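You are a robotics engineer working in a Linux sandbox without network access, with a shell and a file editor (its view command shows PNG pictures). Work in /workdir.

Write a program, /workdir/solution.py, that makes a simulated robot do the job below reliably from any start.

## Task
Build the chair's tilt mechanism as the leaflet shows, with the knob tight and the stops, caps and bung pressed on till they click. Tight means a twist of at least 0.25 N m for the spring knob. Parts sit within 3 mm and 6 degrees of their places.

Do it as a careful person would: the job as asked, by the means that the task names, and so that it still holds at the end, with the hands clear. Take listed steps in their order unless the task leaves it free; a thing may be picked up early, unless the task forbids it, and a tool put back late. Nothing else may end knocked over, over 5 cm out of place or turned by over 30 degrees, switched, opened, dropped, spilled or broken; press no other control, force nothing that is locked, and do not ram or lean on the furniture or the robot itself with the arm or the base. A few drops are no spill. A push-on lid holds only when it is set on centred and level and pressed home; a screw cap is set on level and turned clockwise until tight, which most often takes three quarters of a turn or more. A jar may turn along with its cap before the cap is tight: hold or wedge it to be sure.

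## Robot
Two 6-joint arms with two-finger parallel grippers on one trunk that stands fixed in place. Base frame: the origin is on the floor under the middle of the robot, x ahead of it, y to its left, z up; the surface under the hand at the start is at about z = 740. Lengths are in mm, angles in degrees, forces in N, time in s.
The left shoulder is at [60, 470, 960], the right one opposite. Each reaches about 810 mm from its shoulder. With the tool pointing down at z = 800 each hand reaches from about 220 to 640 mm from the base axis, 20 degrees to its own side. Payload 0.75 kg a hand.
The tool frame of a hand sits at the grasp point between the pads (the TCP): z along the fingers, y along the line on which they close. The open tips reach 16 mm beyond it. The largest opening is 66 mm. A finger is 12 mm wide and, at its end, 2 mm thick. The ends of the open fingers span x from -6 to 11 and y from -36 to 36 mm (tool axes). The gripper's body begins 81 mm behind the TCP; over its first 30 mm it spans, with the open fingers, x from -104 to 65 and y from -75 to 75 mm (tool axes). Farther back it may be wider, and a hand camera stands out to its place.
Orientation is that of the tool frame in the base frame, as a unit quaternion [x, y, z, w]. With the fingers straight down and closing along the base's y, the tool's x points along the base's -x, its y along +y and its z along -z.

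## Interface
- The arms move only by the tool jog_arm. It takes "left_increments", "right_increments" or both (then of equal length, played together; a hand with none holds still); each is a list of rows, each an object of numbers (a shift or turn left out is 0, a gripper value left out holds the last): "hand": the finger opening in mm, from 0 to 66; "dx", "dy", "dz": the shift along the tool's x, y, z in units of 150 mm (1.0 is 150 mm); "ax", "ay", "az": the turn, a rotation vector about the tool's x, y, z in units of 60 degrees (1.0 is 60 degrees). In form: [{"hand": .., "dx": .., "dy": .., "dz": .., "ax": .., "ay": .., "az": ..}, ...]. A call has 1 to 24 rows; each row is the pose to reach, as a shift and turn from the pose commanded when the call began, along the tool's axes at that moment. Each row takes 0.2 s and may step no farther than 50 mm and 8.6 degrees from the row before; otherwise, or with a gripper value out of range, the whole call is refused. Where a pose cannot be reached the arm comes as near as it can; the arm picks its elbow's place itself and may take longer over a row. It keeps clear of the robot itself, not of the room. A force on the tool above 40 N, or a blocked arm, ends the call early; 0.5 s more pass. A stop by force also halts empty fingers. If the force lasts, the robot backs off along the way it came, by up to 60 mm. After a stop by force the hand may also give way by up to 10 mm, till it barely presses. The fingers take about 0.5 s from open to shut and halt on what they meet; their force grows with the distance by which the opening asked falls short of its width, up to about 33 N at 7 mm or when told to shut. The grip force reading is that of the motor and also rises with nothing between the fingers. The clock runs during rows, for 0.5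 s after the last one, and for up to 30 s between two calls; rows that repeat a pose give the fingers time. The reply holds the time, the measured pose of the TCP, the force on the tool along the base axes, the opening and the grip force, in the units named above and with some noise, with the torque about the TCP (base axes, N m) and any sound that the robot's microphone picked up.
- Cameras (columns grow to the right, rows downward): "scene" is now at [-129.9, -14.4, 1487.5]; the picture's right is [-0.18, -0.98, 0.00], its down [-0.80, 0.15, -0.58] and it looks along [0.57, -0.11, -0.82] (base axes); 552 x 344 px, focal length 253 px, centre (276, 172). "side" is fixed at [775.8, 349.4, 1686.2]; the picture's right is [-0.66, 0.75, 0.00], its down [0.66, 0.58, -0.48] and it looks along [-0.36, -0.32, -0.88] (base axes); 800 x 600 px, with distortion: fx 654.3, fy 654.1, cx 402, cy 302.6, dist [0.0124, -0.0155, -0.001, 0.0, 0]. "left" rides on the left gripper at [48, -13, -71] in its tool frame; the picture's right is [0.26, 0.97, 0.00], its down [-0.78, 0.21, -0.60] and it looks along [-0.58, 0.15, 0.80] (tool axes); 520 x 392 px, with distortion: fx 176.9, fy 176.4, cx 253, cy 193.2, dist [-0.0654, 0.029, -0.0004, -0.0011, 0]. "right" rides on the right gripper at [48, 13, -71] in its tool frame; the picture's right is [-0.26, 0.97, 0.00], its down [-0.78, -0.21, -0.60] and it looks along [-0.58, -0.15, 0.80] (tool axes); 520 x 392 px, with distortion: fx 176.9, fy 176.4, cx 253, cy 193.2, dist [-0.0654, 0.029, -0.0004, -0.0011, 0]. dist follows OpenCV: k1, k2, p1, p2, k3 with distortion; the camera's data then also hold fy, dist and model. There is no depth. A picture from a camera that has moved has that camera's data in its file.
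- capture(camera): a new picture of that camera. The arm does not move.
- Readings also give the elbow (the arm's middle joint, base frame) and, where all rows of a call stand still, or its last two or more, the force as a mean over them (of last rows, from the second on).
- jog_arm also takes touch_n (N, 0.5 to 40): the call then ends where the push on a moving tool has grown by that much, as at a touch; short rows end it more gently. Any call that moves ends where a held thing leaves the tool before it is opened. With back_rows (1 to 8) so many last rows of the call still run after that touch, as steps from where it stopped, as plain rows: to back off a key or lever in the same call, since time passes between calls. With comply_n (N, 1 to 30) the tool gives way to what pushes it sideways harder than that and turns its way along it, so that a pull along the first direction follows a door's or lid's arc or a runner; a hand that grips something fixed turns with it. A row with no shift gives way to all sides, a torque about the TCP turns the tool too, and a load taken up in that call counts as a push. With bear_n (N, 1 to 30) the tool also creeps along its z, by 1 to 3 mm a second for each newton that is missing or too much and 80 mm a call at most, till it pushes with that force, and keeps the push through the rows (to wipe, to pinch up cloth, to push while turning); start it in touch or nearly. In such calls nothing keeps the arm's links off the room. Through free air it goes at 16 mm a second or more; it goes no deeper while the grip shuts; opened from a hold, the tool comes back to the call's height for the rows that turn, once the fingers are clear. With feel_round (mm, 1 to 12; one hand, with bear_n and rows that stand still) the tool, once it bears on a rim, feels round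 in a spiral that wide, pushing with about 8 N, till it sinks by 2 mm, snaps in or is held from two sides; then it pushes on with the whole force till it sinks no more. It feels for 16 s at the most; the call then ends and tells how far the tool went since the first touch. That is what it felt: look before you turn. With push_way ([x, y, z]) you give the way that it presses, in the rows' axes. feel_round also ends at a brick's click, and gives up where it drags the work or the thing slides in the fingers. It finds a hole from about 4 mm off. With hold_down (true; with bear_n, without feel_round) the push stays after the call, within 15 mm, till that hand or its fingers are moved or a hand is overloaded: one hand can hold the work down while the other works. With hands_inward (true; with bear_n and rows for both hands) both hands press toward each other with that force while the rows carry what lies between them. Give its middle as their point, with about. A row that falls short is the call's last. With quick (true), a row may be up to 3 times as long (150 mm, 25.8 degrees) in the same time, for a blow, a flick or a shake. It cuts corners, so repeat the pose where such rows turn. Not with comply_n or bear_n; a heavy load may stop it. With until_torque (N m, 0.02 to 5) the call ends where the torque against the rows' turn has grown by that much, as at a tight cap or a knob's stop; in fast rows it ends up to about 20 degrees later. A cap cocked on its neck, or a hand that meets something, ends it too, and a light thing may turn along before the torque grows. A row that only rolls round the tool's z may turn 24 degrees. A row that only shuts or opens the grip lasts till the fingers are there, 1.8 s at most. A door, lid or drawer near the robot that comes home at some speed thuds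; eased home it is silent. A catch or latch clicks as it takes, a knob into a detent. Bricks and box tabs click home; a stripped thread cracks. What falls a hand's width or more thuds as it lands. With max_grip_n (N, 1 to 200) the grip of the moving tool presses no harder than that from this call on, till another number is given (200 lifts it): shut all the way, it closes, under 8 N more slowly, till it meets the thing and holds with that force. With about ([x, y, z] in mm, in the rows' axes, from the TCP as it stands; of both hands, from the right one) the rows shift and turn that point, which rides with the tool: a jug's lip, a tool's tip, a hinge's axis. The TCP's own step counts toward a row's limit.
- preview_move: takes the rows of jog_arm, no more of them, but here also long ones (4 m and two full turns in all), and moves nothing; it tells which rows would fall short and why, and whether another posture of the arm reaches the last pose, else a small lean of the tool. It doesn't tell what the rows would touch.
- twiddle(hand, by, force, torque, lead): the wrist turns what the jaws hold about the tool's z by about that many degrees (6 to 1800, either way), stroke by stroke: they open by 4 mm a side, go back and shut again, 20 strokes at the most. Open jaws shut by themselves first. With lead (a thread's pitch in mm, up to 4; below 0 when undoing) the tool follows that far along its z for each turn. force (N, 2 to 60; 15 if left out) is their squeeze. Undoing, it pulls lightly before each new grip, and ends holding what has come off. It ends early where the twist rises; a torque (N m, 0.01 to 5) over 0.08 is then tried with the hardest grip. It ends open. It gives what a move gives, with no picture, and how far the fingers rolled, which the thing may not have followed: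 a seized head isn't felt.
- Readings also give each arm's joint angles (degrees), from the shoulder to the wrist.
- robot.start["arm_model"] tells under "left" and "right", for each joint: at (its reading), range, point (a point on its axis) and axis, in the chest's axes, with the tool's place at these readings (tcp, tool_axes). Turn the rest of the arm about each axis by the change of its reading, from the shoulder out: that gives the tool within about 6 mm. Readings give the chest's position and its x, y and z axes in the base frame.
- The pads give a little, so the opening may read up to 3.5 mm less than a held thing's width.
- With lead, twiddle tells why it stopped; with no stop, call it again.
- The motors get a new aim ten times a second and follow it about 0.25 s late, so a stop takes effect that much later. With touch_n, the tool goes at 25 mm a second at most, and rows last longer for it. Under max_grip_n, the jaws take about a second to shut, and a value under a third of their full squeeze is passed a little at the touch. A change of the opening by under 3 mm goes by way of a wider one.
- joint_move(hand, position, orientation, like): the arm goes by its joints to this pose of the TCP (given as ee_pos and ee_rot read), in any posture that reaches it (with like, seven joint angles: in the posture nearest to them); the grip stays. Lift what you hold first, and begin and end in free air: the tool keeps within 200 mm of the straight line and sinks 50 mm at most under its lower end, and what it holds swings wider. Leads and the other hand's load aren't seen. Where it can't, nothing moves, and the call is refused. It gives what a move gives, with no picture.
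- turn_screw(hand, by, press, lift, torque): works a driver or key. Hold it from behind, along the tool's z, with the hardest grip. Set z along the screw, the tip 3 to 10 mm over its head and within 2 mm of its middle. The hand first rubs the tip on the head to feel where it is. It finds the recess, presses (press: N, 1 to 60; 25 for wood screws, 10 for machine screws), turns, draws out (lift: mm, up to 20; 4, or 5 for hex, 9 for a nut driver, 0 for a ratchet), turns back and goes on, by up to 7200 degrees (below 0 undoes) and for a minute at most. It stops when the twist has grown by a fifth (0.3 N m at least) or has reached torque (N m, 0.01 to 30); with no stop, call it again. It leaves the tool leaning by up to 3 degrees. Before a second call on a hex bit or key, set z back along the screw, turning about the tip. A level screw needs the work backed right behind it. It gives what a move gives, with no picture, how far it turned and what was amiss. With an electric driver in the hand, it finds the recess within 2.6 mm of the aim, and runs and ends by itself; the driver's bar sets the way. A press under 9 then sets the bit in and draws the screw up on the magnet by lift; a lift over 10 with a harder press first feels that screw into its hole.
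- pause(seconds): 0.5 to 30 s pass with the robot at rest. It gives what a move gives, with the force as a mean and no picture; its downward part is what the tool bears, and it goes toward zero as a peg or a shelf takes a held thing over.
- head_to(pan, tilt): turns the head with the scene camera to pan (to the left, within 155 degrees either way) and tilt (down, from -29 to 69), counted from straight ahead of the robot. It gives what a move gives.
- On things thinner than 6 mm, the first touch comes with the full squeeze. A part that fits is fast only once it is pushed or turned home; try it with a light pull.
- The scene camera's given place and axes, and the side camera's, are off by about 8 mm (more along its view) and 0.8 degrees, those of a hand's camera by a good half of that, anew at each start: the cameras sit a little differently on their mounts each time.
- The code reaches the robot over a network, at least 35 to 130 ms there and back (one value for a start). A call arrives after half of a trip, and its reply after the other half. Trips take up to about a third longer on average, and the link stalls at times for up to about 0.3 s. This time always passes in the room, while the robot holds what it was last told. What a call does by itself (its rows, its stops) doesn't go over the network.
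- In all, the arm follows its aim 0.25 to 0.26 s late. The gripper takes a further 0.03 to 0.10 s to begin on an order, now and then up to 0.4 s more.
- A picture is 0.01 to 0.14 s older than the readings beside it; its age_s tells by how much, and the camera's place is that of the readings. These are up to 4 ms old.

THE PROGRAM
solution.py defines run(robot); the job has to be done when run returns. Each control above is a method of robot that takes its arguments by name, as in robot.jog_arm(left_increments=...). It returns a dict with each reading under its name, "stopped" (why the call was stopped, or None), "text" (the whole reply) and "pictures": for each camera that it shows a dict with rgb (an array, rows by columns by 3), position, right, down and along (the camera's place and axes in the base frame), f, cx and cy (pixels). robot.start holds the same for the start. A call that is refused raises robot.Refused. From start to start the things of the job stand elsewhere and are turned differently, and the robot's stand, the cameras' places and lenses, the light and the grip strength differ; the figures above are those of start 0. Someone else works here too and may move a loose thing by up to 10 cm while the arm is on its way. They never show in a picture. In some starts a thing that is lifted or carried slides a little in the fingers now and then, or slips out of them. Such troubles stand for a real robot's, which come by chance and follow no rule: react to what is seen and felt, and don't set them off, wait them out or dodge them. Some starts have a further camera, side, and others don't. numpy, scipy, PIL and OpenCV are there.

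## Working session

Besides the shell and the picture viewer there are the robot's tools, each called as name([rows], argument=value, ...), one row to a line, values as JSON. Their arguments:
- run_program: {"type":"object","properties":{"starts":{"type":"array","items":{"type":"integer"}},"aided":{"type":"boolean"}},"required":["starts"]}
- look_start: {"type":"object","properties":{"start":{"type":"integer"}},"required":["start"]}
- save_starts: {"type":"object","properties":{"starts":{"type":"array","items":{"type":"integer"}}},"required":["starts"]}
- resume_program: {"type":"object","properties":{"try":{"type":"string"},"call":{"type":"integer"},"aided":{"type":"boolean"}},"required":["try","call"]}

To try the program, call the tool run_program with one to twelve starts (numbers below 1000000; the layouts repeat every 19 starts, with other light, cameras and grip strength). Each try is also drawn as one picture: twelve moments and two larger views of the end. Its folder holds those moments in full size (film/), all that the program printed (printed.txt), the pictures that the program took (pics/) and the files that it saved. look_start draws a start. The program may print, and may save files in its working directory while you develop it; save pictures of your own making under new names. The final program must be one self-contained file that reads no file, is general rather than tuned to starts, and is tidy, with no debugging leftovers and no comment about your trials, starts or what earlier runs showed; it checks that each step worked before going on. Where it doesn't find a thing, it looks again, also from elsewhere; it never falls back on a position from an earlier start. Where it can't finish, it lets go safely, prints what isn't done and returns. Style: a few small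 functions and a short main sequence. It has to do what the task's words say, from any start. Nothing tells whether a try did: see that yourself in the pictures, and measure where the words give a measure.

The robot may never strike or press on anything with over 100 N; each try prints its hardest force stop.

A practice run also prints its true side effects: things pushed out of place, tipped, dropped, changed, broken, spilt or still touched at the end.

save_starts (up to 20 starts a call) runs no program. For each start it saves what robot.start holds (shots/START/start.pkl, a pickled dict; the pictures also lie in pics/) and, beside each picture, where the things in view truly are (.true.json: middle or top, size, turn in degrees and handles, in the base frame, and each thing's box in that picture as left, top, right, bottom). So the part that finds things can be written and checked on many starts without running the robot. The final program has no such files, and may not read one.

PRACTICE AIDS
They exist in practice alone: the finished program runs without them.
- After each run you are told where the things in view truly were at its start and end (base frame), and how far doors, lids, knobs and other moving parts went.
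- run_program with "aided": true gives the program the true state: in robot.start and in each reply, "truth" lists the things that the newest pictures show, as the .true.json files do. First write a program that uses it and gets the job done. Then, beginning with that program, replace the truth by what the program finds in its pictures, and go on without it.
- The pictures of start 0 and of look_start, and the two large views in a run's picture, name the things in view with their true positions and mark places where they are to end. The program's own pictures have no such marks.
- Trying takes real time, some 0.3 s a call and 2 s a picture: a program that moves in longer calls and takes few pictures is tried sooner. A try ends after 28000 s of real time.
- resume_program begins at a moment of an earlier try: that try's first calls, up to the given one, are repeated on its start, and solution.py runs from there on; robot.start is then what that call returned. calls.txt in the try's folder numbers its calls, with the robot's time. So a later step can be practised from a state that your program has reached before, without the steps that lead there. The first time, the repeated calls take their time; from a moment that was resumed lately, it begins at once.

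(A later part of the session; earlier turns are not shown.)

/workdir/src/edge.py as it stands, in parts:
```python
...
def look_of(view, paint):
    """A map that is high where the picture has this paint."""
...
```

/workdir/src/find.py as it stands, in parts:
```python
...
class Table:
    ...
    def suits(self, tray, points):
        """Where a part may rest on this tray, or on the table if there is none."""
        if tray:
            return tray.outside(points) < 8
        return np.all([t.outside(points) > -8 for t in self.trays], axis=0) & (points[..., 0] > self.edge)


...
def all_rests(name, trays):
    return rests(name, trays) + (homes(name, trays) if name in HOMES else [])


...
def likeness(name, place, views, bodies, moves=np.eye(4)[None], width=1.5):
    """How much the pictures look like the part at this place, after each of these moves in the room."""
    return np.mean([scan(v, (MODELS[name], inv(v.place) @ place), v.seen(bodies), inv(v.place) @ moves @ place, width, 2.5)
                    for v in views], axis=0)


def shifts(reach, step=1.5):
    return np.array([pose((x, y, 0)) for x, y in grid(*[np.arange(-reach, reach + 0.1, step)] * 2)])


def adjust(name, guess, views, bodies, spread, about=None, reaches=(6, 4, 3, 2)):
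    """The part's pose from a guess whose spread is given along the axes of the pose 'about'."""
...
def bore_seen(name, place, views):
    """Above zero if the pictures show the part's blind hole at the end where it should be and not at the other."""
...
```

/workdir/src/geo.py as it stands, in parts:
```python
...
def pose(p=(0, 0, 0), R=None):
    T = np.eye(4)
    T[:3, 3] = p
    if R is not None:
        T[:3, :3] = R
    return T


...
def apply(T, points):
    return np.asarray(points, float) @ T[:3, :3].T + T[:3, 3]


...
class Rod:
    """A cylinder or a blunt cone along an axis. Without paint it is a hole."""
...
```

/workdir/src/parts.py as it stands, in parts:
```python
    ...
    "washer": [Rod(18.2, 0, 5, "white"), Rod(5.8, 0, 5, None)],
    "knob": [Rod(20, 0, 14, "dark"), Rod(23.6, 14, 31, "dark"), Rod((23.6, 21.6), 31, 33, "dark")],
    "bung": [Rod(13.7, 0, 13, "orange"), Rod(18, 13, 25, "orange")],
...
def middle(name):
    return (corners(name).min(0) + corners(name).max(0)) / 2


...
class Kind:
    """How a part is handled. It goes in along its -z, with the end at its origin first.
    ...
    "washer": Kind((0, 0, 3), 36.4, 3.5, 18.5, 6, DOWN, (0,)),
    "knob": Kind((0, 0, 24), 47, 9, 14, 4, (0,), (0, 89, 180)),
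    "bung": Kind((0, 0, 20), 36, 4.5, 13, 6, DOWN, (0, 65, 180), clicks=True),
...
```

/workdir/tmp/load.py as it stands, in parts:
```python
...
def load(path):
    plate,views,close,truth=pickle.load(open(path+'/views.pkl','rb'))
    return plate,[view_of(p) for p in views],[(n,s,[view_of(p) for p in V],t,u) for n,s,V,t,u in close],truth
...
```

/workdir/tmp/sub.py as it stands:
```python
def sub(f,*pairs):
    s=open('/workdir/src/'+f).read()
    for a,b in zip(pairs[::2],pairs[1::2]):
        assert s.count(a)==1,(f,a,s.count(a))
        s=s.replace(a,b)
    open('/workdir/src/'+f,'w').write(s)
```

```bash
cd /workdir/tmp; python - <<'E'
from sub import sub
sub('parts.py','''[Rod(20, 0, 14, "dark"), Rod(23.6, 14, 31, "dark"), Rod((23.6, 21.6), 31, 33, "dark")]''','''[Rod(23.7, 0, 27, "dark"), Rod((22.3, 19.7), 27, 32, "dark")]''',
'''Kind((0, 0, 24), 47, 9, 14, 4, (0,), (0, 89, 180))''','''Kind((0, 0, 23), 47, 9, 14, 4, (0,), (0, 90), bore=5.5)''')
E
cat > cls1.py <<'E'
import sys,pickle,time;sys.path.insert(0,'/workdir/src')
from job import *
cv2.setNumThreads(1)
I=pickle.load(open('/workdir/tmp/set44.pkl','rb'))
k=int(sys.argv[1]);res=[]
for i in I[k::2]:
    name,V,B,t=i['name'],i['views'],i['bodies'],i['truth']
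    if name=='rocker': continue
    ways=[pose((*i['spot'][:2],0))@w[0] for w in all_rests(name,i['table'].trays) if i['table'].suits(w[1],i['spot'][:2])]
    mv=shifts(15);H=[]
    for T in ways:
        s=likeness(name,T,V,B,mv,2);T=mv[s.argmax()]@T
        P=adjust(name,T,V,B,(4,4,4,3,3,8),reaches=(5,4,3,2,2));g=adjust.last[1]
        H.append((np.degrees(np.arccos(np.clip(P[2,2],-1,1))),s.max(),likeness(name,P,V,B)[0],likeness(name,P,V,B,width=0.8)[0],g[0]/max(g[1],1),bore_seen(name,P,V),apply(P,middle(name))[2]-apply(T,middle(name))[2]))
    H=np.array(H);d=np.abs(H[:,0]-t['tilt']);d=np.minimum(d,np.abs(180-H[:,0]-t['tilt'])) if name!='bung' else d
    ok=d<20
    f=lambda m:' '.join('%.2f'%x for x in H[m][:,1:5].max(0))+' b %.2f dz %.1f'%tuple(H[m][H[m][:,4].argmax(),5:]) if m.any() else '-'
    print(name,t['tilt'],i['run'][9:],i['n'],'| ok',f(ok),'| wrong',f(~ok),flush=True)
    look_of.cache_clear()
E
export OMP_NUM_THREADS=1; (python cls1.py 0 > c0.txt &  python cls1.py 1 > c1.txt; wait); sort -k1,1 -k2,2n c0.txt c1.txt | awk '$1!="stop" || $2!=0 || NR%3==0'
```

```text
bung 0 58 954 | ok 0.76 0.69 0.47 0.92 b 0.27 dz 0.5 | wrong 0.71 0.63 0.41 0.82 b 0.24 dz -0.6
bung 0 62 871 | ok 0.75 0.68 0.45 0.93 b 0.30 dz -1.4 | wrong 0.66 0.61 0.38 0.88 b 0.25 dz -2.2
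bung 0 72 919 | ok 0.77 0.73 0.51 0.93 b 0.23 dz 0.6 | wrong 0.71 0.68 0.47 0.81 b 1.01 dz 12.8
bung 0 75 991 | ok 0.76 0.73 0.51 0.97 b 0.30 dz -1.5 | wrong 0.64 0.62 0.40 0.76 b -0.23 dz 11.4
bung 63 74 1230 | ok 0.71 0.62 0.39 0.77 b 0.10 dz 0.3 | wrong 0.58 0.51 0.31 0.73 b -0.33 dz 2.2
bung 63 74 1237 | ok 0.71 0.60 0.38 0.78 b 0.09 dz -1.7 | wrong 0.58 0.51 0.32 0.69 b -0.33 dz 1.8
bung 63 74 1244 | ok 0.71 0.61 0.39 0.82 b 0.09 dz -2.0 | wrong 0.56 0.52 0.33 0.74 b -0.70 dz 2.0
bung 63 74 1251 | ok 0.71 0.60 0.37 0.78 b 0.09 dz -1.9 | wrong 0.56 0.51 0.32 0.71 b -0.31 dz 1.6
knob 0 58 838 | ok 0.85 0.87 0.70 0.90 b 0.09 dz 3.0 | wrong 0.56 0.68 0.51 0.60 b -0.04 dz -6.9
knob 0 61 1003 | ok 0.84 0.83 0.65 0.91 b 0.14 dz 1.0 | wrong 0.46 0.59 0.42 0.56 b -0.07 dz -8.4
knob 0 62 676 | ok 0.82 0.77 0.57 0.91 b 0.10 dz 0.9 | wrong 0.40 0.49 0.34 0.48 b -0.13 dz -5.9
knob 0 62 796 | ok 0.54 0.06 0.06 0.42 b -0.67 dz -0.1 | wrong 0.68 0.37 0.27 1.00 b 0.02 dz -0.7
knob 0 65 64 | ok 0.78 0.82 0.63 0.88 b 0.04 dz 2.4 | wrong 0.45 0.54 0.36 0.52 b -0.04 dz -2.0
knob 0 65 842 | ok 0.53 0.79 0.61 0.90 b 0.15 dz 8.8 | wrong 0.62 0.54 0.38 0.49 b -0.05 dz -1.7
knob 0 66 64 | ok 0.71 0.84 0.66 0.86 b 0.22 dz 3.4 | wrong 0.51 0.60 0.44 0.50 b -0.06 dz -5.7
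knob 0 71 885 | ok 0.90 0.87 0.68 0.93 b 0.15 dz 0.7 | wrong 0.48 0.62 0.45 0.61 b -0.05 dz -8.9
knob 0 72 65 | ok 0.61 0.68 0.50 0.79 b 0.05 dz 3.4 | wrong 0.38 0.38 0.27 0.39 b -0.03 dz -0.6
knob 0 72 800 | ok 0.79 0.86 0.67 0.88 b 0.18 dz 3.5 | wrong 0.55 0.55 0.40 0.50 b -0.05 dz -3.0
knob 0 74 1084 | ok 0.82 0.80 0.61 0.90 b 0.06 dz 0.9 | wrong 0.48 0.51 0.37 0.47 b -0.03 dz -5.0
knob 0 75 886 | ok 0.87 0.84 0.66 0.89 b 0.12 dz 2.4 | wrong 0.52 0.61 0.43 0.48 b 0.07 dz -2.7
knob 12 74 1109 | ok 0.62 0.83 0.64 0.88 b 0.15 dz 6.2 | wrong 0.64 0.63 0.45 0.52 b 0.02 dz -2.4
knob 14 60 767 | ok 0.49 0.74 0.56 0.75 b 0.22 dz 8.7 | wrong 0.65 0.61 0.44 0.58 b -0.08 dz -0.9
knob 15 60 64 | ok 0.49 0.74 0.55 0.75 b 0.08 dz 7.9 | wrong 0.59 0.61 0.41 0.59 b 0.07 dz -1.0
knob 16 73 843 | ok 0.29 0.34 0.24 0.34 b -0.12 dz 1.7 | wrong 0.33 0.52 0.37 0.42 b 0.05 dz 3.3
knob 16 73 871 | ok 0.44 0.75 0.55 0.69 b 0.11 dz 10.0 | wrong 0.61 0.56 0.39 0.48 b -0.09 dz 0.2
knob 19 75 64 | ok 0.48 0.68 0.50 0.67 b 0.20 dz 7.8 | wrong 0.48 0.50 0.33 0.43 b 0.03 dz 0.4
knob 23 73 817 | ok - | wrong 0.51 0.58 0.40 0.54 b 0.00 dz 10.1
knob 29 73 778 | ok - | wrong 0.54 0.48 0.34 0.54 b -0.02 dz 0.9
knob 29 73 786 | ok - | wrong 0.54 0.50 0.33 0.53 b -0.02 dz 1.3
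knob 90 65 1033 | ok 0.52 0.72 0.52 0.70 b -0.39 dz 7.6 | wrong 0.33 0.33 0.22 0.32 b 0.02 dz 5.0
knob 90 65 867 | ok 0.46 0.75 0.57 0.90 b 0.03 dz 8.0 | wrong 0.35 0.32 0.21 0.32 b -0.05 dz 4.0
knob 90 65 871 | ok 0.47 0.46 0.33 0.52 b 0.00 dz 3.0 | wrong 0.37 0.34 0.23 0.34 b -0.10 dz 3.4
knob 90 65 890 | ok 0.46 0.76 0.58 0.86 b 0.03 dz 8.0 | wrong 0.36 0.34 0.23 0.31 b -0.17 dz 3.9
knob 90 65 980 | ok 0.48 0.70 0.50 0.72 b -0.45 dz 7.6 | wrong 0.34 0.35 0.23 0.36 b -0.06 dz 1.1
knob 180 60 1030 | ok 0.60 0.82 0.62 0.86 b -1.63 dz 7.2 | wrong 0.62 0.60 0.42 0.54 b 0.07 dz -3.0
knob 180 60 795 | ok 0.58 0.76 0.57 0.74 b -1.48 dz 7.1 | wrong 0.63 0.57 0.41 0.56 b 0.07 dz -3.2
knob 180 60 876 | ok 0.61 0.79 0.60 0.82 b -1.42 dz 6.8 | wrong 0.60 0.59 0.41 0.55 b -0.03 dz -2.1
knob 180 60 953 | ok 0.63 0.80 0.60 0.83 b -1.49 dz 7.3 | wrong 0.61 0.60 0.41 0.58 b 0.07 dz -3.5
knob 180 65 1007 | ok 0.41 0.76 0.57 0.81 b -1.38 dz 13.4 | wrong 0.58 0.54 0.37 0.48 b 0.02 dz 0.9
knob 180 65 1060 | ok 0.45 0.69 0.50 0.69 b -1.47 dz 10.8 | wrong 0.57 0.52 0.36 0.51 b 0.03 dz 1.8
knob 180 65 1066 | ok 0.43 0.80 0.60 0.82 b -1.48 dz 12.5 | wrong 0.60 0.55 0.38 0.52 b 0.02 dz 1.3
knob 180 65 918 | ok 0.42 0.72 0.52 0.78 b -1.36 dz 11.6 | wrong 0.60 0.53 0.36 0.49 b -0.00 dz 1.4
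knob 180 65 924 | ok 0.41 0.77 0.58 0.82 b -1.40 dz 12.6 | wrong 0.60 0.54 0.37 0.48 b -0.03 dz 2.0
spring 0 58 754 | ok 0.80 0.76 0.53 0.98 b -0.46 dz 1.6 | wrong 0.45 0.50 0.35 0.57 b -0.11 dz 0.5
spring 0 60 686 | ok 0.60 0.57 0.36 0.86 b -0.39 dz 1.9 | wrong 0.40 0.39 0.25 0.51 b -0.06 dz 1.1
spring 0 61 922 | ok 0.71 0.65 0.43 0.96 b -0.42 dz 0.2 | wrong 0.46 0.44 0.29 0.59 b -0.02 dz -3.4
spring 0 62 599 | ok 0.70 0.61 0.39 0.94 b -0.31 dz -0.2 | wrong 0.53 0.50 0.32 0.71 b 0.04 dz -2.3
spring 0 65 769 | ok 0.79 0.71 0.49 0.82 b -0.43 dz 1.5 | wrong 0.46 0.41 0.29 0.47 b -0.02 dz 2.0
spring 0 65 87 | ok 0.58 0.55 0.33 0.84 b -0.47 dz 1.3 | wrong 0.36 0.32 0.21 0.52 b 0.02 dz 1.3
spring 0 71 805 | ok 0.75 0.76 0.55 1.00 b -0.48 dz 11.8 | wrong 0.32 0.37 0.24 0.38 b -0.01 dz -1.5
spring 0 72 719 | ok 0.68 0.62 0.41 0.82 b -0.23 dz 3.0 | wrong 0.40 0.33 0.21 0.44 b 0.03 dz 1.0
spring 0 73 693 | ok 0.63 0.59 0.39 0.78 b -0.22 dz 1.8 | wrong 0.35 0.36 0.24 0.46 b -0.03 dz 3.3
spring 0 74 1008 | ok 0.66 0.61 0.39 0.94 b -0.57 dz 1.1 | wrong 0.38 0.36 0.23 0.48 b 0.02 dz 0.8
spring 0 75 808 | ok 0.79 0.73 0.51 0.89 b -0.53 dz 0.7 | wrong 0.44 0.43 0.30 0.53 b -0.08 dz -1.6
spring 0 75 86 | ok 0.69 0.64 0.42 0.97 b -0.46 dz 1.1 | wrong 0.41 0.40 0.28 0.51 b -0.02 dz -0.4
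spring 90 57 758 | ok 0.56 0.49 0.28 0.88 b 0.02 dz 1.1 | wrong 0.29 0.25 0.16 0.37 b -0.78 dz 0.9
spring 90 57 773 | ok 0.56 0.49 0.30 0.77 b 0.02 dz -0.2 | wrong 0.27 0.23 0.14 0.35 b -0.73 dz 0.4
spring 90 57 778 | ok 0.55 0.48 0.28 0.85 b 0.02 dz 0.9 | wrong 0.26 0.24 0.14 0.33 b -0.83 dz 2.9
stop 0 57 170 | ok 0.84 0.77 0.53 0.99 b 0.27 dz 1.0 | wrong 0.82 0.75 0.52 0.94 b 0.18 dz -1.6
stop 0 58 115 | ok 0.80 0.74 0.50 0.96 b 0.25 dz -0.6 | wrong 0.76 0.72 0.48 0.93 b -0.07 dz -3.0
stop 0 58 238 | ok 0.83 0.74 0.50 1.00 b 0.26 dz 0.1 | wrong 0.80 0.73 0.48 0.98 b 0.29 dz -2.5
stop 0 60 222 | ok 0.92 0.87 0.65 0.99 b 0.30 dz -0.4 | wrong 0.85 0.81 0.59 0.87 b 0.08 dz -3.0
stop 0 61 311 | ok 0.84 0.79 0.56 0.99 b 0.27 dz 1.2 | wrong 0.84 0.79 0.55 0.98 b 0.31 dz -1.4
stop 0 62 123 | ok 0.92 0.90 0.72 0.99 b 0.26 dz 1.3 | wrong 0.91 0.88 0.69 0.95 b -0.05 dz -1.4
stop 0 65 151 | ok 0.93 0.88 0.67 1.00 b 0.31 dz 0.4 | wrong 0.88 0.82 0.59 0.86 b -0.09 dz -1.8
stop 0 65 277 | ok 0.87 0.80 0.57 1.00 b 0.24 dz -0.2 | wrong 0.78 0.79 0.55 0.96 b 0.11 dz -2.9
stop 0 66 183 | ok 0.90 0.88 0.68 1.00 b 0.26 dz 1.5 | wrong 0.91 0.86 0.66 0.94 b 0.25 dz -1.2
stop 0 66 355 | ok 0.86 0.87 0.65 0.96 b 0.27 dz 3.0 | wrong 0.91 0.87 0.67 0.89 b -0.10 dz 0.8
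stop 0 66 505 | ok 0.84 0.87 0.66 0.94 b 0.27 dz 2.9 | wrong 0.91 0.87 0.67 0.88 b -0.12 dz 1.0
stop 0 66 655 | ok 0.83 0.88 0.66 0.83 b 0.25 dz 3.6 | wrong 0.91 0.86 0.65 0.84 b -0.16 dz 1.3
stop 0 71 168 | ok 0.92 0.90 0.74 1.00 b 0.25 dz 1.3 | wrong 0.91 0.89 0.71 0.93 b 0.19 dz -1.6
stop 0 72 101 | ok 0.83 0.77 0.53 1.00 b 0.26 dz 1.1 | wrong 0.80 0.76 0.52 0.97 b 0.19 dz -1.7
stop 0 73 121 | ok 0.90 0.88 0.70 0.99 b 0.25 dz 1.3 | wrong 0.91 0.88 0.68 0.94 b 0.12 dz -0.9
stop 0 73 65 | ok 0.82 0.74 0.49 1.00 b 0.26 dz 1.0 | wrong 0.79 0.73 0.48 0.95 b 0.23 dz -1.6
stop 0 74 285 | ok 0.80 0.79 0.55 1.00 b 0.26 dz 3.4 | wrong 0.84 0.78 0.53 0.98 b 0.11 dz 0.6
stop 0 75 181 | ok 0.93 0.90 0.74 0.96 b 0.25 dz 1.0 | wrong 0.91 0.88 0.70 0.91 b -0.06 dz -1.3
stop 0 75 321 | ok 0.86 0.80 0.58 1.00 b 0.26 dz 0.3 | wrong 0.82 0.78 0.55 0.97 b 0.17 dz -2.6
stop 90 57 251 | ok 0.79 0.75 0.52 1.00 b 0.05 dz 1.7 | wrong 0.62 0.59 0.38 0.73 b 0.22 dz 4.2
stop 90 61 412 | ok 0.83 0.78 0.55 1.00 b 0.06 dz 0.7 | wrong 0.75 0.70 0.46 0.86 b 0.22 dz 2.7
stop 90 66 209 | ok 0.80 0.79 0.57 1.00 b 0.06 dz 0.7 | wrong 0.73 0.66 0.46 0.73 b 0.06 dz 0.5
stop 90 66 330 | ok 0.79 0.87 0.67 0.85 b 0.03 dz 2.8 | wrong 0.62 0.78 0.55 0.74 b 0.09 dz 5.6
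stop 90 66 378 | ok 0.79 0.89 0.71 0.95 b 0.03 dz 3.6 | wrong 0.62 0.81 0.59 0.79 b 0.10 dz 6.1
stop 90 66 429 | ok 0.79 0.88 0.69 0.96 b 0.03 dz 3.5 | wrong 0.61 0.78 0.54 0.71 b 0.10 dz 5.9
stop 90 66 479 | ok 0.79 0.88 0.69 0.99 b 0.01 dz 3.7 | wrong 0.62 0.79 0.57 0.72 b 0.08 dz 5.9
stop 90 66 530 | ok 0.75 0.88 0.69 0.97 b 0.04 dz 4.4 | wrong 0.61 0.77 0.54 0.72 b 0.11 dz 6.4
stop 90 66 581 | ok 0.77 0.87 0.66 0.91 b 0.02 dz 3.4 | wrong 0.62 0.76 0.53 0.72 b 0.07 dz 5.3
stop 90 66 630 | ok 0.76 0.89 0.70 0.94 b 0.03 dz 3.4 | wrong 0.62 0.80 0.58 0.77 b 0.10 dz 6.2
stop 90 66 679 | ok 0.76 0.87 0.67 0.97 b 0.04 dz 3.5 | wrong 0.62 0.78 0.56 0.79 b 0.09 dz 6.0
stop 90 71 226 | ok 0.79 0.77 0.54 0.99 b 0.17 dz 1.4 | wrong 0.62 0.59 0.37 0.74 b 0.06 dz 4.2
stop 90 74 142 | ok 0.79 0.74 0.51 1.00 b -0.02 dz 2.2 | wrong 0.60 0.61 0.39 0.75 b 0.11 dz 4.6
stop 90 74 164 | ok 0.75 0.72 0.48 0.94 b -0.04 dz 1.6 | wrong 0.74 0.67 0.45 0.77 b 0.01 dz 1.5
```

```bash
cd /workdir; wc -l src/*.py; cat build.py; nproc; free -g
```

```text
    22 src/aid.py
   295 src/arm.py
    58 src/dbg.py
   147 src/edge.py
   189 src/find.py
   221 src/geo.py
   356 src/hands.py
   496 src/job.py
   152 src/parts.py
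    96 src/plan.py
   131 src/survey.py
    42 src/y1.py
    43 src/y2.py
  2248 total
"""build.py MAIN [RUN:CALL] [final]"""
import sys, re, base64, zlib
args = sys.argv[1:]
final = 'final' in args
res = [a for a in args if ':' in a]
extra = [a for a in args if ':' not in a and a != 'final']
mods = [m for m in 'geo edge parts arm dbg survey find plan hands job'.split() if not (final and m == 'dbg')]
import os
mods = [m for m in mods if os.path.exists(f'/workdir/src/{m}.py')] + extra
imports, body = [], []
for m in mods:
    keep = []
    for l in open(f'/workdir/src/{m}.py').read().split('\n'):
        if re.match(r'from \w+ import \*', l): continue
        if final and (re.match(r'\s*(say|noted|checkpoint|verify|\w+\.note)\(', l) or l.endswith('#dbg')): continue
        if re.match(r'(import |from \S+ import )', l):
            if l not in imports: imports.append(l)
        elif l == 'RESUME = None' and res:
            run, call = res[0].split(':')
            keep.append('RESUME = %r' % base64.b64encode(zlib.compress(open(f'/workdir/runs/{run}/state_{call}.pkl', 'rb').read())).decode())
        else: keep.append(l)
    body.append('\n'.join(keep).strip('\n'))
head = open('/workdir/src/head.txt').read() if os.path.exists('/workdir/src/head.txt') else ''
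open('/workdir/solution.py', 'w').write(head + '\n'.join(sorted(imports, key=lambda l: (l.startswith('from'), l))) + '\n\n' + '\n\n\n'.join(body) + '\n')
2
               total        used        free      shared  buff/cache   available
Mem:               3           0           2           0           1           3
Swap:              0           0           0
```

```bash
cd /workdir; cat src/geo.py src/edge.py
```

```text
import cv2
from functools import lru_cache
import numpy as np
from scipy.spatial import ConvexHull
from scipy.spatial.transform import Rotation

X, Y, Z = np.eye(3)


def unit(v):
    v = np.asarray(v, float)
    return v / np.maximum(np.linalg.norm(v, axis=-1, keepdims=True), 1e-12)


def pose(p=(0, 0, 0), R=None):
    T = np.eye(4)
    T[:3, 3] = p
    if R is not None:
        T[:3, :3] = R
    return T


def turn(axis, degrees):
    return Rotation.from_rotvec(unit(axis) * np.radians(degrees)).as_matrix()


def inv(T):
    return pose(-T[:3, :3].T @ T[:3, 3], T[:3, :3].T)


def apply(T, points):
    return np.asarray(points, float) @ T[:3, :3].T + T[:3, 3]


def to_pose(v):
    """Pose from a shift in mm and a rotation vector in degrees."""
    return pose(v[:3], Rotation.from_rotvec(v[3:6], degrees=True).as_matrix())


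def to_vector(T):
    return np.r_[T[:3, 3], Rotation.from_matrix(T[:3, :3]).as_rotvec(degrees=True)]


def flat(x, y, yaw, z=0):
    return pose((x, y, z), turn(Z, yaw))


def heading_of(v):
    return np.degrees(np.arctan2(v[1], v[0]))


def wrapped(degrees):
    return (degrees + 180) % 360 - 180


def frame(z, x=None):
    """Axes with the given z, and x as near as possible to the given one."""
    z = unit(z)
    if x is None:
        x = X if abs(z[0]) < 0.8 else Y
    y = unit(np.cross(z, x))
    return np.column_stack([np.cross(y, z), y, z])


def dots(a, b, step):
    """Points and tangents along a straight edge."""
    n = max(2, int(round(np.linalg.norm(b - a) / step)))
    return np.c_[a + np.outer((np.arange(n) + 0.5) / n, b - a), np.tile(unit(b - a), (n, 1))]


def ball(points):
    """Centre and radius of a ball round the points."""
    return np.r_[points.mean(0), np.linalg.norm(points - points.mean(0), axis=1).max() + 0.1]


class Block:
    """A convex body with flat faces. Without paint it is a hole."""

    def __init__(self, corners, paint):
        self.place, self.paint, self.corners = np.eye(4), paint, np.array(corners, float)
        self.ball = ball(self.corners)
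        self.planes = np.unique(ConvexHull(self.corners).equations.round(7) + 0.0, axis=0)
        on = np.abs(self.corners @ self.planes[:, :3].T + self.planes[:, 3]) < 1e-4
        self.sides = [(self.corners[i], self.corners[j])
                      for i in range(len(on)) for j in range(i) if (on[i] & on[j]).sum() > 1]

    def span(self, eye, rays):
        """Where each ray enters and leaves, and the numbers of the faces there."""
        slope = self.planes[:, :3] @ rays.T
        t = -(self.planes[:, :3] @ eye + self.planes[:, 3])[:, None] / np.where(slope == 0, 1e-9, slope)
        near, far = np.where(slope < 0, t, -np.inf), np.where(slope >= 0, t, np.inf)
        return near.max(0), far.min(0), near.argmax(0), far.argmin(0)

    def edges(self, eye, step):
        return np.vstack([dots(a, b, step) for a, b in self.sides])

    def distance(self, points):
        return (self.planes[:, :3] @ points.T + self.planes[:, 3:]).max(0)


class Rod:
    """A cylinder or a blunt cone along an axis. Without paint it is a hole."""

    def __init__(self, radius, start, end, paint, at=(0, 0, 0), axis=Z):
        self.place = pose(np.add(at, axis * start), frame(axis * np.sign(end - start)))
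        self.paint, self.radii, self.length = paint, np.broadcast_to(radius, 2), abs(end - start)
        self.taper = (self.radii[1] - self.radii[0]) / self.length
        self.corners = np.array([(r * np.cos(a), r * np.sin(a), z) for r, z in zip(self.radii, (0, self.length))
                                 for a in np.arange(8) * np.pi / 4])
        self.ball = ball(apply(self.place, self.corners))

    def span(self, eye, rays):
        dz = np.where(rays[:, 2] == 0, 1e-9, rays[:, 2])
        ends = -eye[2] / dz, (self.length - eye[2]) / dz
        first, last = np.minimum(*ends), np.maximum(*ends)
        r, dr = self.radii[0] + self.taper * eye[2], self.taper * dz
        A, B = rays[:, 0] ** 2 + rays[:, 1] ** 2 - dr * dr + 1e-12, rays[:, :2] @ eye[:2] - r * dr
        root = np.sqrt(np.maximum(B * B - A * (eye[:2] @ eye[:2] - r * r), 0))
        a, b = (-B - root) / A, (-B + root) / A
        a, b = np.where((A < 0) & (dr < 0), -np.inf, a), np.where((A < 0) & (dr > 0), np.inf, b)
        return np.maximum(a, first), np.minimum(b, last), 1 * (a > first), 1 * (b < last)

    def edges(self, eye, step):
        out = []
        for r, z in zip(self.radii, (0, self.length)):
            a = np.linspace(0, 2 * np.pi, max(12, int(round(6.3 * r / step))), endpoint=False)
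            out.append(np.c_[r * np.cos(a), r * np.sin(a), 0 * a + z, -np.sin(a), np.cos(a), 0 * a])
        wide = np.arccos(np.clip((self.radii[0] + self.taper * eye[2]) / max(np.hypot(*eye[:2]), 1e-6), -1, 1))
        for a in np.arctan2(eye[1], eye[0]) + np.array([-wide, wide]):
            side = np.array([np.cos(a), np.sin(a), 0])
            out.append(dots(side * self.radii[0], side * self.radii[1] + Z * self.length, step))
        return np.vstack(out)

    def distance(self, points):
        z = points[:, 2]
        return np.maximum(np.hypot(points[:, 0], points[:, 1]) - self.radii.max(), np.maximum(-z, z - self.length))


def clearance(points, body, limit=25):
    """The least distance, up to a limit, of the points from a body, which is a list of solids with its pose."""
    solids, T = body
    points = apply(inv(T), points)
    near = [(s, ((points - s.ball[:3]) ** 2).sum(1) < (s.ball[3] + limit) ** 2) for s in solids if s.paint is not None]
    return min([limit] + [s.distance(apply(inv(s.place), points[some])).min() for s, some in near if some.any()])


def box(xs, ys, zs, paint):
    return Block([(x, y, z) for x in xs for y in ys for z in zs], paint)


def cast(bodies, rays):
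    """Distance, paint and face that each ray from the origin meets first.

    A body is a list of solids with its pose; its holes go through that body alone.
    """
    depth, paint, face = np.full(len(rays), np.inf), np.full(len(rays), "", "U8"), np.full(len(rays), -1)
    ahead, count = unit(rays.sum(0)), 0
    spread = np.arccos(min(1, (rays @ ahead).min(initial=1)))
    for solids, T in bodies:
        balls = np.array([s.ball for s in solids])
        centres = apply(T, balls[:, :3])
        far = np.linalg.norm(centres, axis=1)
        off = np.arccos(np.clip(centres @ ahead / far, -1, 1)) - np.arcsin(np.minimum(balls[:, 3] / far, 1))
        solids = [s for s, near in zip(solids, (off < spread) | (far < balls[:, 3])) if near]
        spans = []
        for s in solids:
            back = inv(T @ s.place)
            spans.append(s.span(back[:3, 3], rays @ back[:3, :3].T))
        holes = [span for s, span in zip(solids, spans) if s.paint is None]
        for s, (near, far, side, _) in zip(solids, spans):
            count += 1000
            if s.paint is None:
                continue
            for k, (a, b, _, wall) in enumerate(holes):
                inside = (a <= near + 1e-6) & (near < b)
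                near, side = np.where(inside, b, near), np.where(inside, 20 * (k + 1) + wall, side)
            hit = (near < far - 1e-5) & (far > 0) & (near < depth)
            depth[hit], paint[hit], face[hit] = near[hit], s.paint, count + side[hit]
    return depth, paint, face


class View:
    """One picture with its lens; points are in the camera's frame."""

    def __init__(self, picture):
        self.f = np.array([picture["f"], picture.get("fy", picture["f"])])
        self.centre = np.array([picture["cx"], picture["cy"]])
        self.dist = np.array(picture.get("dist", np.zeros(5)), float)
        axes = np.column_stack([picture[k] for k in ("right", "down", "along")])
        self.place = pose(picture["position"], Rotation.from_matrix(axes).as_matrix())
        self.rgb, self.white, self.maps, self.veils = picture["rgb"].astype(np.uint8), np.ones(3), {}, []

    def bend(self, x, y):
        k1, k2, p1, p2, k3 = self.dist.tolist()
        r = np.minimum(x * x + y * y, 6.0)
        g = 1 + r * (k1 + r * (k2 + r * k3))
        g += 2 * (p2 * x + p1 * y)
        return x * g + p2 * r, y * g + p1 * r

    def pixels(self, points):
        depth = np.maximum(points[..., 2], 1e-3)
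        bent = self.bend(points[..., 0] / depth, points[..., 1] / depth)
        return np.stack([b * float(f) + float(c) for b, f, c in zip(bent, self.f, self.centre)], -1)

    def rays(self, pixels):
        goal = np.ascontiguousarray(((pixels - self.centre) / self.f).T)
        q = goal.copy()
        for _ in range(12):
            q += 0.85 * (goal - self.bend(*q))
        return unit(np.stack([*q, np.ones(q.shape[1:])]).T)

    def seen(self, bodies):
        """The room's bodies as they lie in the camera's frame, with what hides them."""
        back = inv(self.place)
        return self.veils + [(solids, back @ T) for solids, T in bodies]

    def inside(self, pixels, margin=3):
        h, w = self.rgb.shape[:2]
        return np.all((pixels > margin) & (pixels < (w - 1 - margin, h - 1 - margin)), axis=-1)


from geo import *

HUES = {"yellow": (0.16, -1.0), "red": (1.1, -0.08), "blue": (-0.35, 0.5), "orange": (0.83, -0.66),
        "green": (-0.65, -0.34), "brass": (0.2, -0.75), "wood": (0.17, -0.27), "white": (0.015, -0.02), "steel": (-0.012, 0.04)}


def colour_cast(views):
    """The colour that grey things have in a camera's pictures."""
    colours = np.vstack([view.rgb[::4, ::4].reshape(-1, 3) for view in views]) + 4.0
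    grey = colours[(np.ptp(np.log(colours), axis=1) < 0.3) & (colours.mean(1) > 70)]
    return np.median(grey / grey[:, 1:2], axis=0) if len(grey) > 200 else np.ones(3)


@lru_cache(maxsize=32)
def look_of(view, paint):
    """A map that is high where the picture has this paint."""
    smooth = cv2.split(cv2.GaussianBlur(view.rgb.astype(np.float32), (0, 0), 0.6))
    r, g, b = (np.log(colour / float(white) + 8) for colour, white in zip(smooth, view.white))
    if paint in ("dark", "finger"):
        return -np.maximum(g, r)
    if paint in ("steel", "white", "wood"):
        unlike = cv2.magnitude(r - g - HUES[paint][0], b - g - HUES[paint][1])
        return np.maximum(0.3 - unlike, -0.1) if paint == "wood" else 0.5 * b - 1.5 * unlike
    c, s = unit(HUES[paint]).tolist()
    return np.clip((r - g) * c + (b - g) * s - np.abs((r - g) * s - (b - g) * c), 0, 1.5)


def sample(image, pixels):
    p = np.ascontiguousarray(pixels, np.float32)
    return cv2.remap(image, p, None, cv2.INTER_LINEAR, borderMode=cv2.BORDER_REPLICATE).astype(np.float32, copy=False)


def outline(view, body, others=(), step=2.5):
    """The body's visible edges between unlike paints, and the creases of bare steel: points, outward normals, paints."""
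    solids, T = body
    rows, creases = [], all(s.paint in ("steel", None) for s in solids)
    for s in solids:
        e = s.edges(inv(T @ s.place)[:3, 3], step)
        rows.append(np.c_[apply(s.place, e[:, :3]), e[:, 3:] @ s.place[:3, :3].T])
    rows = np.vstack(rows)
    P = apply(T, rows[:, :3])
    uv = view.pixels(P)
    keep = (P[:, 2] > 15) & view.inside(uv, 4)
    rows, P, uv = rows[keep], P[keep], uv[keep]
    along = unit(view.pixels(P + 0.05 * rows[:, 3:] @ T[:3, :3].T) - uv)
    normal = np.c_[along[:, 1], -along[:, 0]]
    offsets = np.array([-2.0, -0.15, 0.15, 2.0])[:, None, None]
    depth, paint, face = (a.reshape(4, -1) for a in
                          cast([body, *others], view.rays(uv + offsets * normal).reshape(-1, 3)))
    far = np.linalg.norm(P, axis=1)
    keep = (depth[1:3].max(0) > far - 1.0) & (np.abs(depth[1:3].min(0) - far) < 4)
    keep &= (paint[1] != paint[2]) | (creases & (face[1] != face[2]))
    keep &= (paint[0] == paint[1]) & (paint[2] == paint[3]) & ~np.any(paint == "veil", axis=0)
    flip = depth[0] > depth[3]
    normal[flip], paint[:, flip] = -normal[flip], paint[::-1, flip]
    return rows[keep, :3], normal[keep], paint[1, keep], paint[2, keep]


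def contrast(view, pixels, behind, ahead):
    """For rows of pixels across edges: how much more each looks like the paint behind than the one ahead."""
    out = np.zeros(pixels.shape[:2], np.float32)
    for paints, sign in ((behind, 1), (ahead, -1)):
        for paint in set(paints) - {""}:
            out[paints == paint] += sign * sample(look_of(view, paint), pixels[paints == paint])
    return out


def grey_on_grey(behind, ahead):
    """The edges at which either side may be the lighter one."""
    return (behind == ahead) | (np.isin(behind, ("steel", "white")) & np.isin(ahead, ("steel", "white", "")))


def find_edges(view, uv, normal, behind, ahead, reach):
    """How far along its normal each edge lies in the picture, and how clear it is."""
    s = np.arange(-reach - 2, reach + 2.1, 0.5)
    pixels = uv[:, None] + s[:, None] * normal[:, None]
    level = contrast(view, pixels, behind, ahead)
    fall = level[:, 2:-6] - level[:, 6:-2]
    faint = grey_on_grey(behind, ahead)
    if faint.any():
        level = sample(look_of(view, "dark"), pixels[faint])
        fall[faint] = np.maximum(fall[faint], np.abs(level[:, 2:-6] - level[:, 6:-2]) * (fall[faint] > -0.3))
    best = (np.sqrt(np.maximum(fall, 0)) * np.exp(-0.5 * (s[4:-4] / (1.2 * reach)) ** 2)).argmax(1)
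    rows = np.arange(len(uv))
    shift = s[4:-4][best]
    for _ in range(2):
        colours = sample(view.rgb, uv[:, None] + (shift[:, None] + np.arange(-4, 5) * 0.4)[..., None] * normal[:, None])
        jump = colours[:, 0] - colours[:, -1]
        share = np.einsum("nsc,nc->ns", colours - colours[:, -1:], jump) / ((jump ** 2).sum(1)[:, None] + 1e-6)
        shift = shift + np.clip((np.clip(share, -0.2, 1.2).sum(1) - 4.5) * 0.4, -0.6, 0.6)
    clear = np.clip((fall[rows, best] - 0.06) / 0.2, 0, 1) * np.clip(np.linalg.norm(jump, axis=1) / 25, 0, 1)
    return shift, clear


def fit(scenes, spread, reaches=(8, 5, 3, 2), start=None, step=2.5):
    """Moves models onto their edges in pictures.

    A scene is (view, solids, pose in the camera as a function of the unknowns, other bodies
    as such a function). The unknowns are expected at zero within their spread, and each
    outline may look a little too wide or narrow. Returns the unknowns, their covariance, and
    for each scene the count of edge points that fit and of all.
    """
    n = len(spread)
    spread = np.r_[spread, np.full(len(scenes), 0.4)]
    x = np.r_[np.zeros(n) if start is None else start, np.zeros(len(scenes))]
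    for reach in reaches:
        found = []
        for view, solids, where, others in scenes:
            P, normal, behind, ahead = outline(view, (solids, where(x[:n])), others(x[:n]), step)
            uv = view.pixels(apply(where(x[:n]), P))
            shift, clear = find_edges(view, uv, normal, behind, ahead, reach) if len(P) else (uv[:, 0], uv[:, 0])
            found.append((view, where, P, normal, uv + shift[:, None] * normal, clear))

        def misses(x):
            return np.concatenate([((view.pixels(apply(where(x[:n]), P)) - goal) * normal).sum(1) + wider
                                   for (view, where, P, normal, goal, _), wider in zip(found, x[n:])])

        clear = np.concatenate([f[-1] for f in found])
        r = misses(x)
        J = np.column_stack([(misses(x + d) - r) / 0.01 for d in 0.01 * np.eye(len(x))])
        for scale in np.geomspace(reach, max(0.45, reach / 6), 6):
            w = clear / (1 + (r / scale) ** 2) ** 2 / max(1.0, scale) ** 2
            information = J.T @ (w[:, None] * J) + np.diag(spread ** -2)
            x = x - np.linalg.solve(information, J.T @ (w * r) + x / spread ** 2)
            r = misses(x)
    good = np.split((np.abs(r) < 1) & (clear > 0.2), np.cumsum([len(f[2]) for f in found])[:-1])
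    return x[:n], np.linalg.inv(information)[:n, :n], [(int(g.sum()), len(g)) for g in good]


def scan(view, body, others, moves, width=2.0, step=3.0):
    """How well the body's outline suits the picture after each of these moves (poses in the camera)."""
    P, normal, behind, ahead = outline(view, body, others, step)
    if len(P) < 8:
        return np.zeros(len(moves))
    moved = np.c_[P, np.ones(len(P))].astype(np.float32) @ moves[:, :3].transpose(1, 2, 0).astype(np.float32)
    uv, normal = view.pixels(moved.transpose(1, 2, 0)), normal.astype(np.float32)
    fall = sum(s * contrast(view, uv - s * width * normal[:, None], behind, ahead) for s in (1, -1))
    faint = grey_on_grey(behind, ahead)
    if faint.any():
        across, along = (np.abs(sum(s * sample(look_of(view, "dark"), uv[faint] + s * width * way[faint, None]) for s in (1, -1)))
                         for way in (normal, normal[:, ::-1] * (1, -1)))
        fall[faint] = np.where(fall[faint] > -0.3, np.maximum(fall[faint], 2.4 * (across - along)), fall[faint])
    return np.tanh(fall / 0.6).mean(0)


def grid(*axes):
    return np.stack(np.meshgrid(*axes, indexing="ij"), -1).reshape(-1, len(axes))
```

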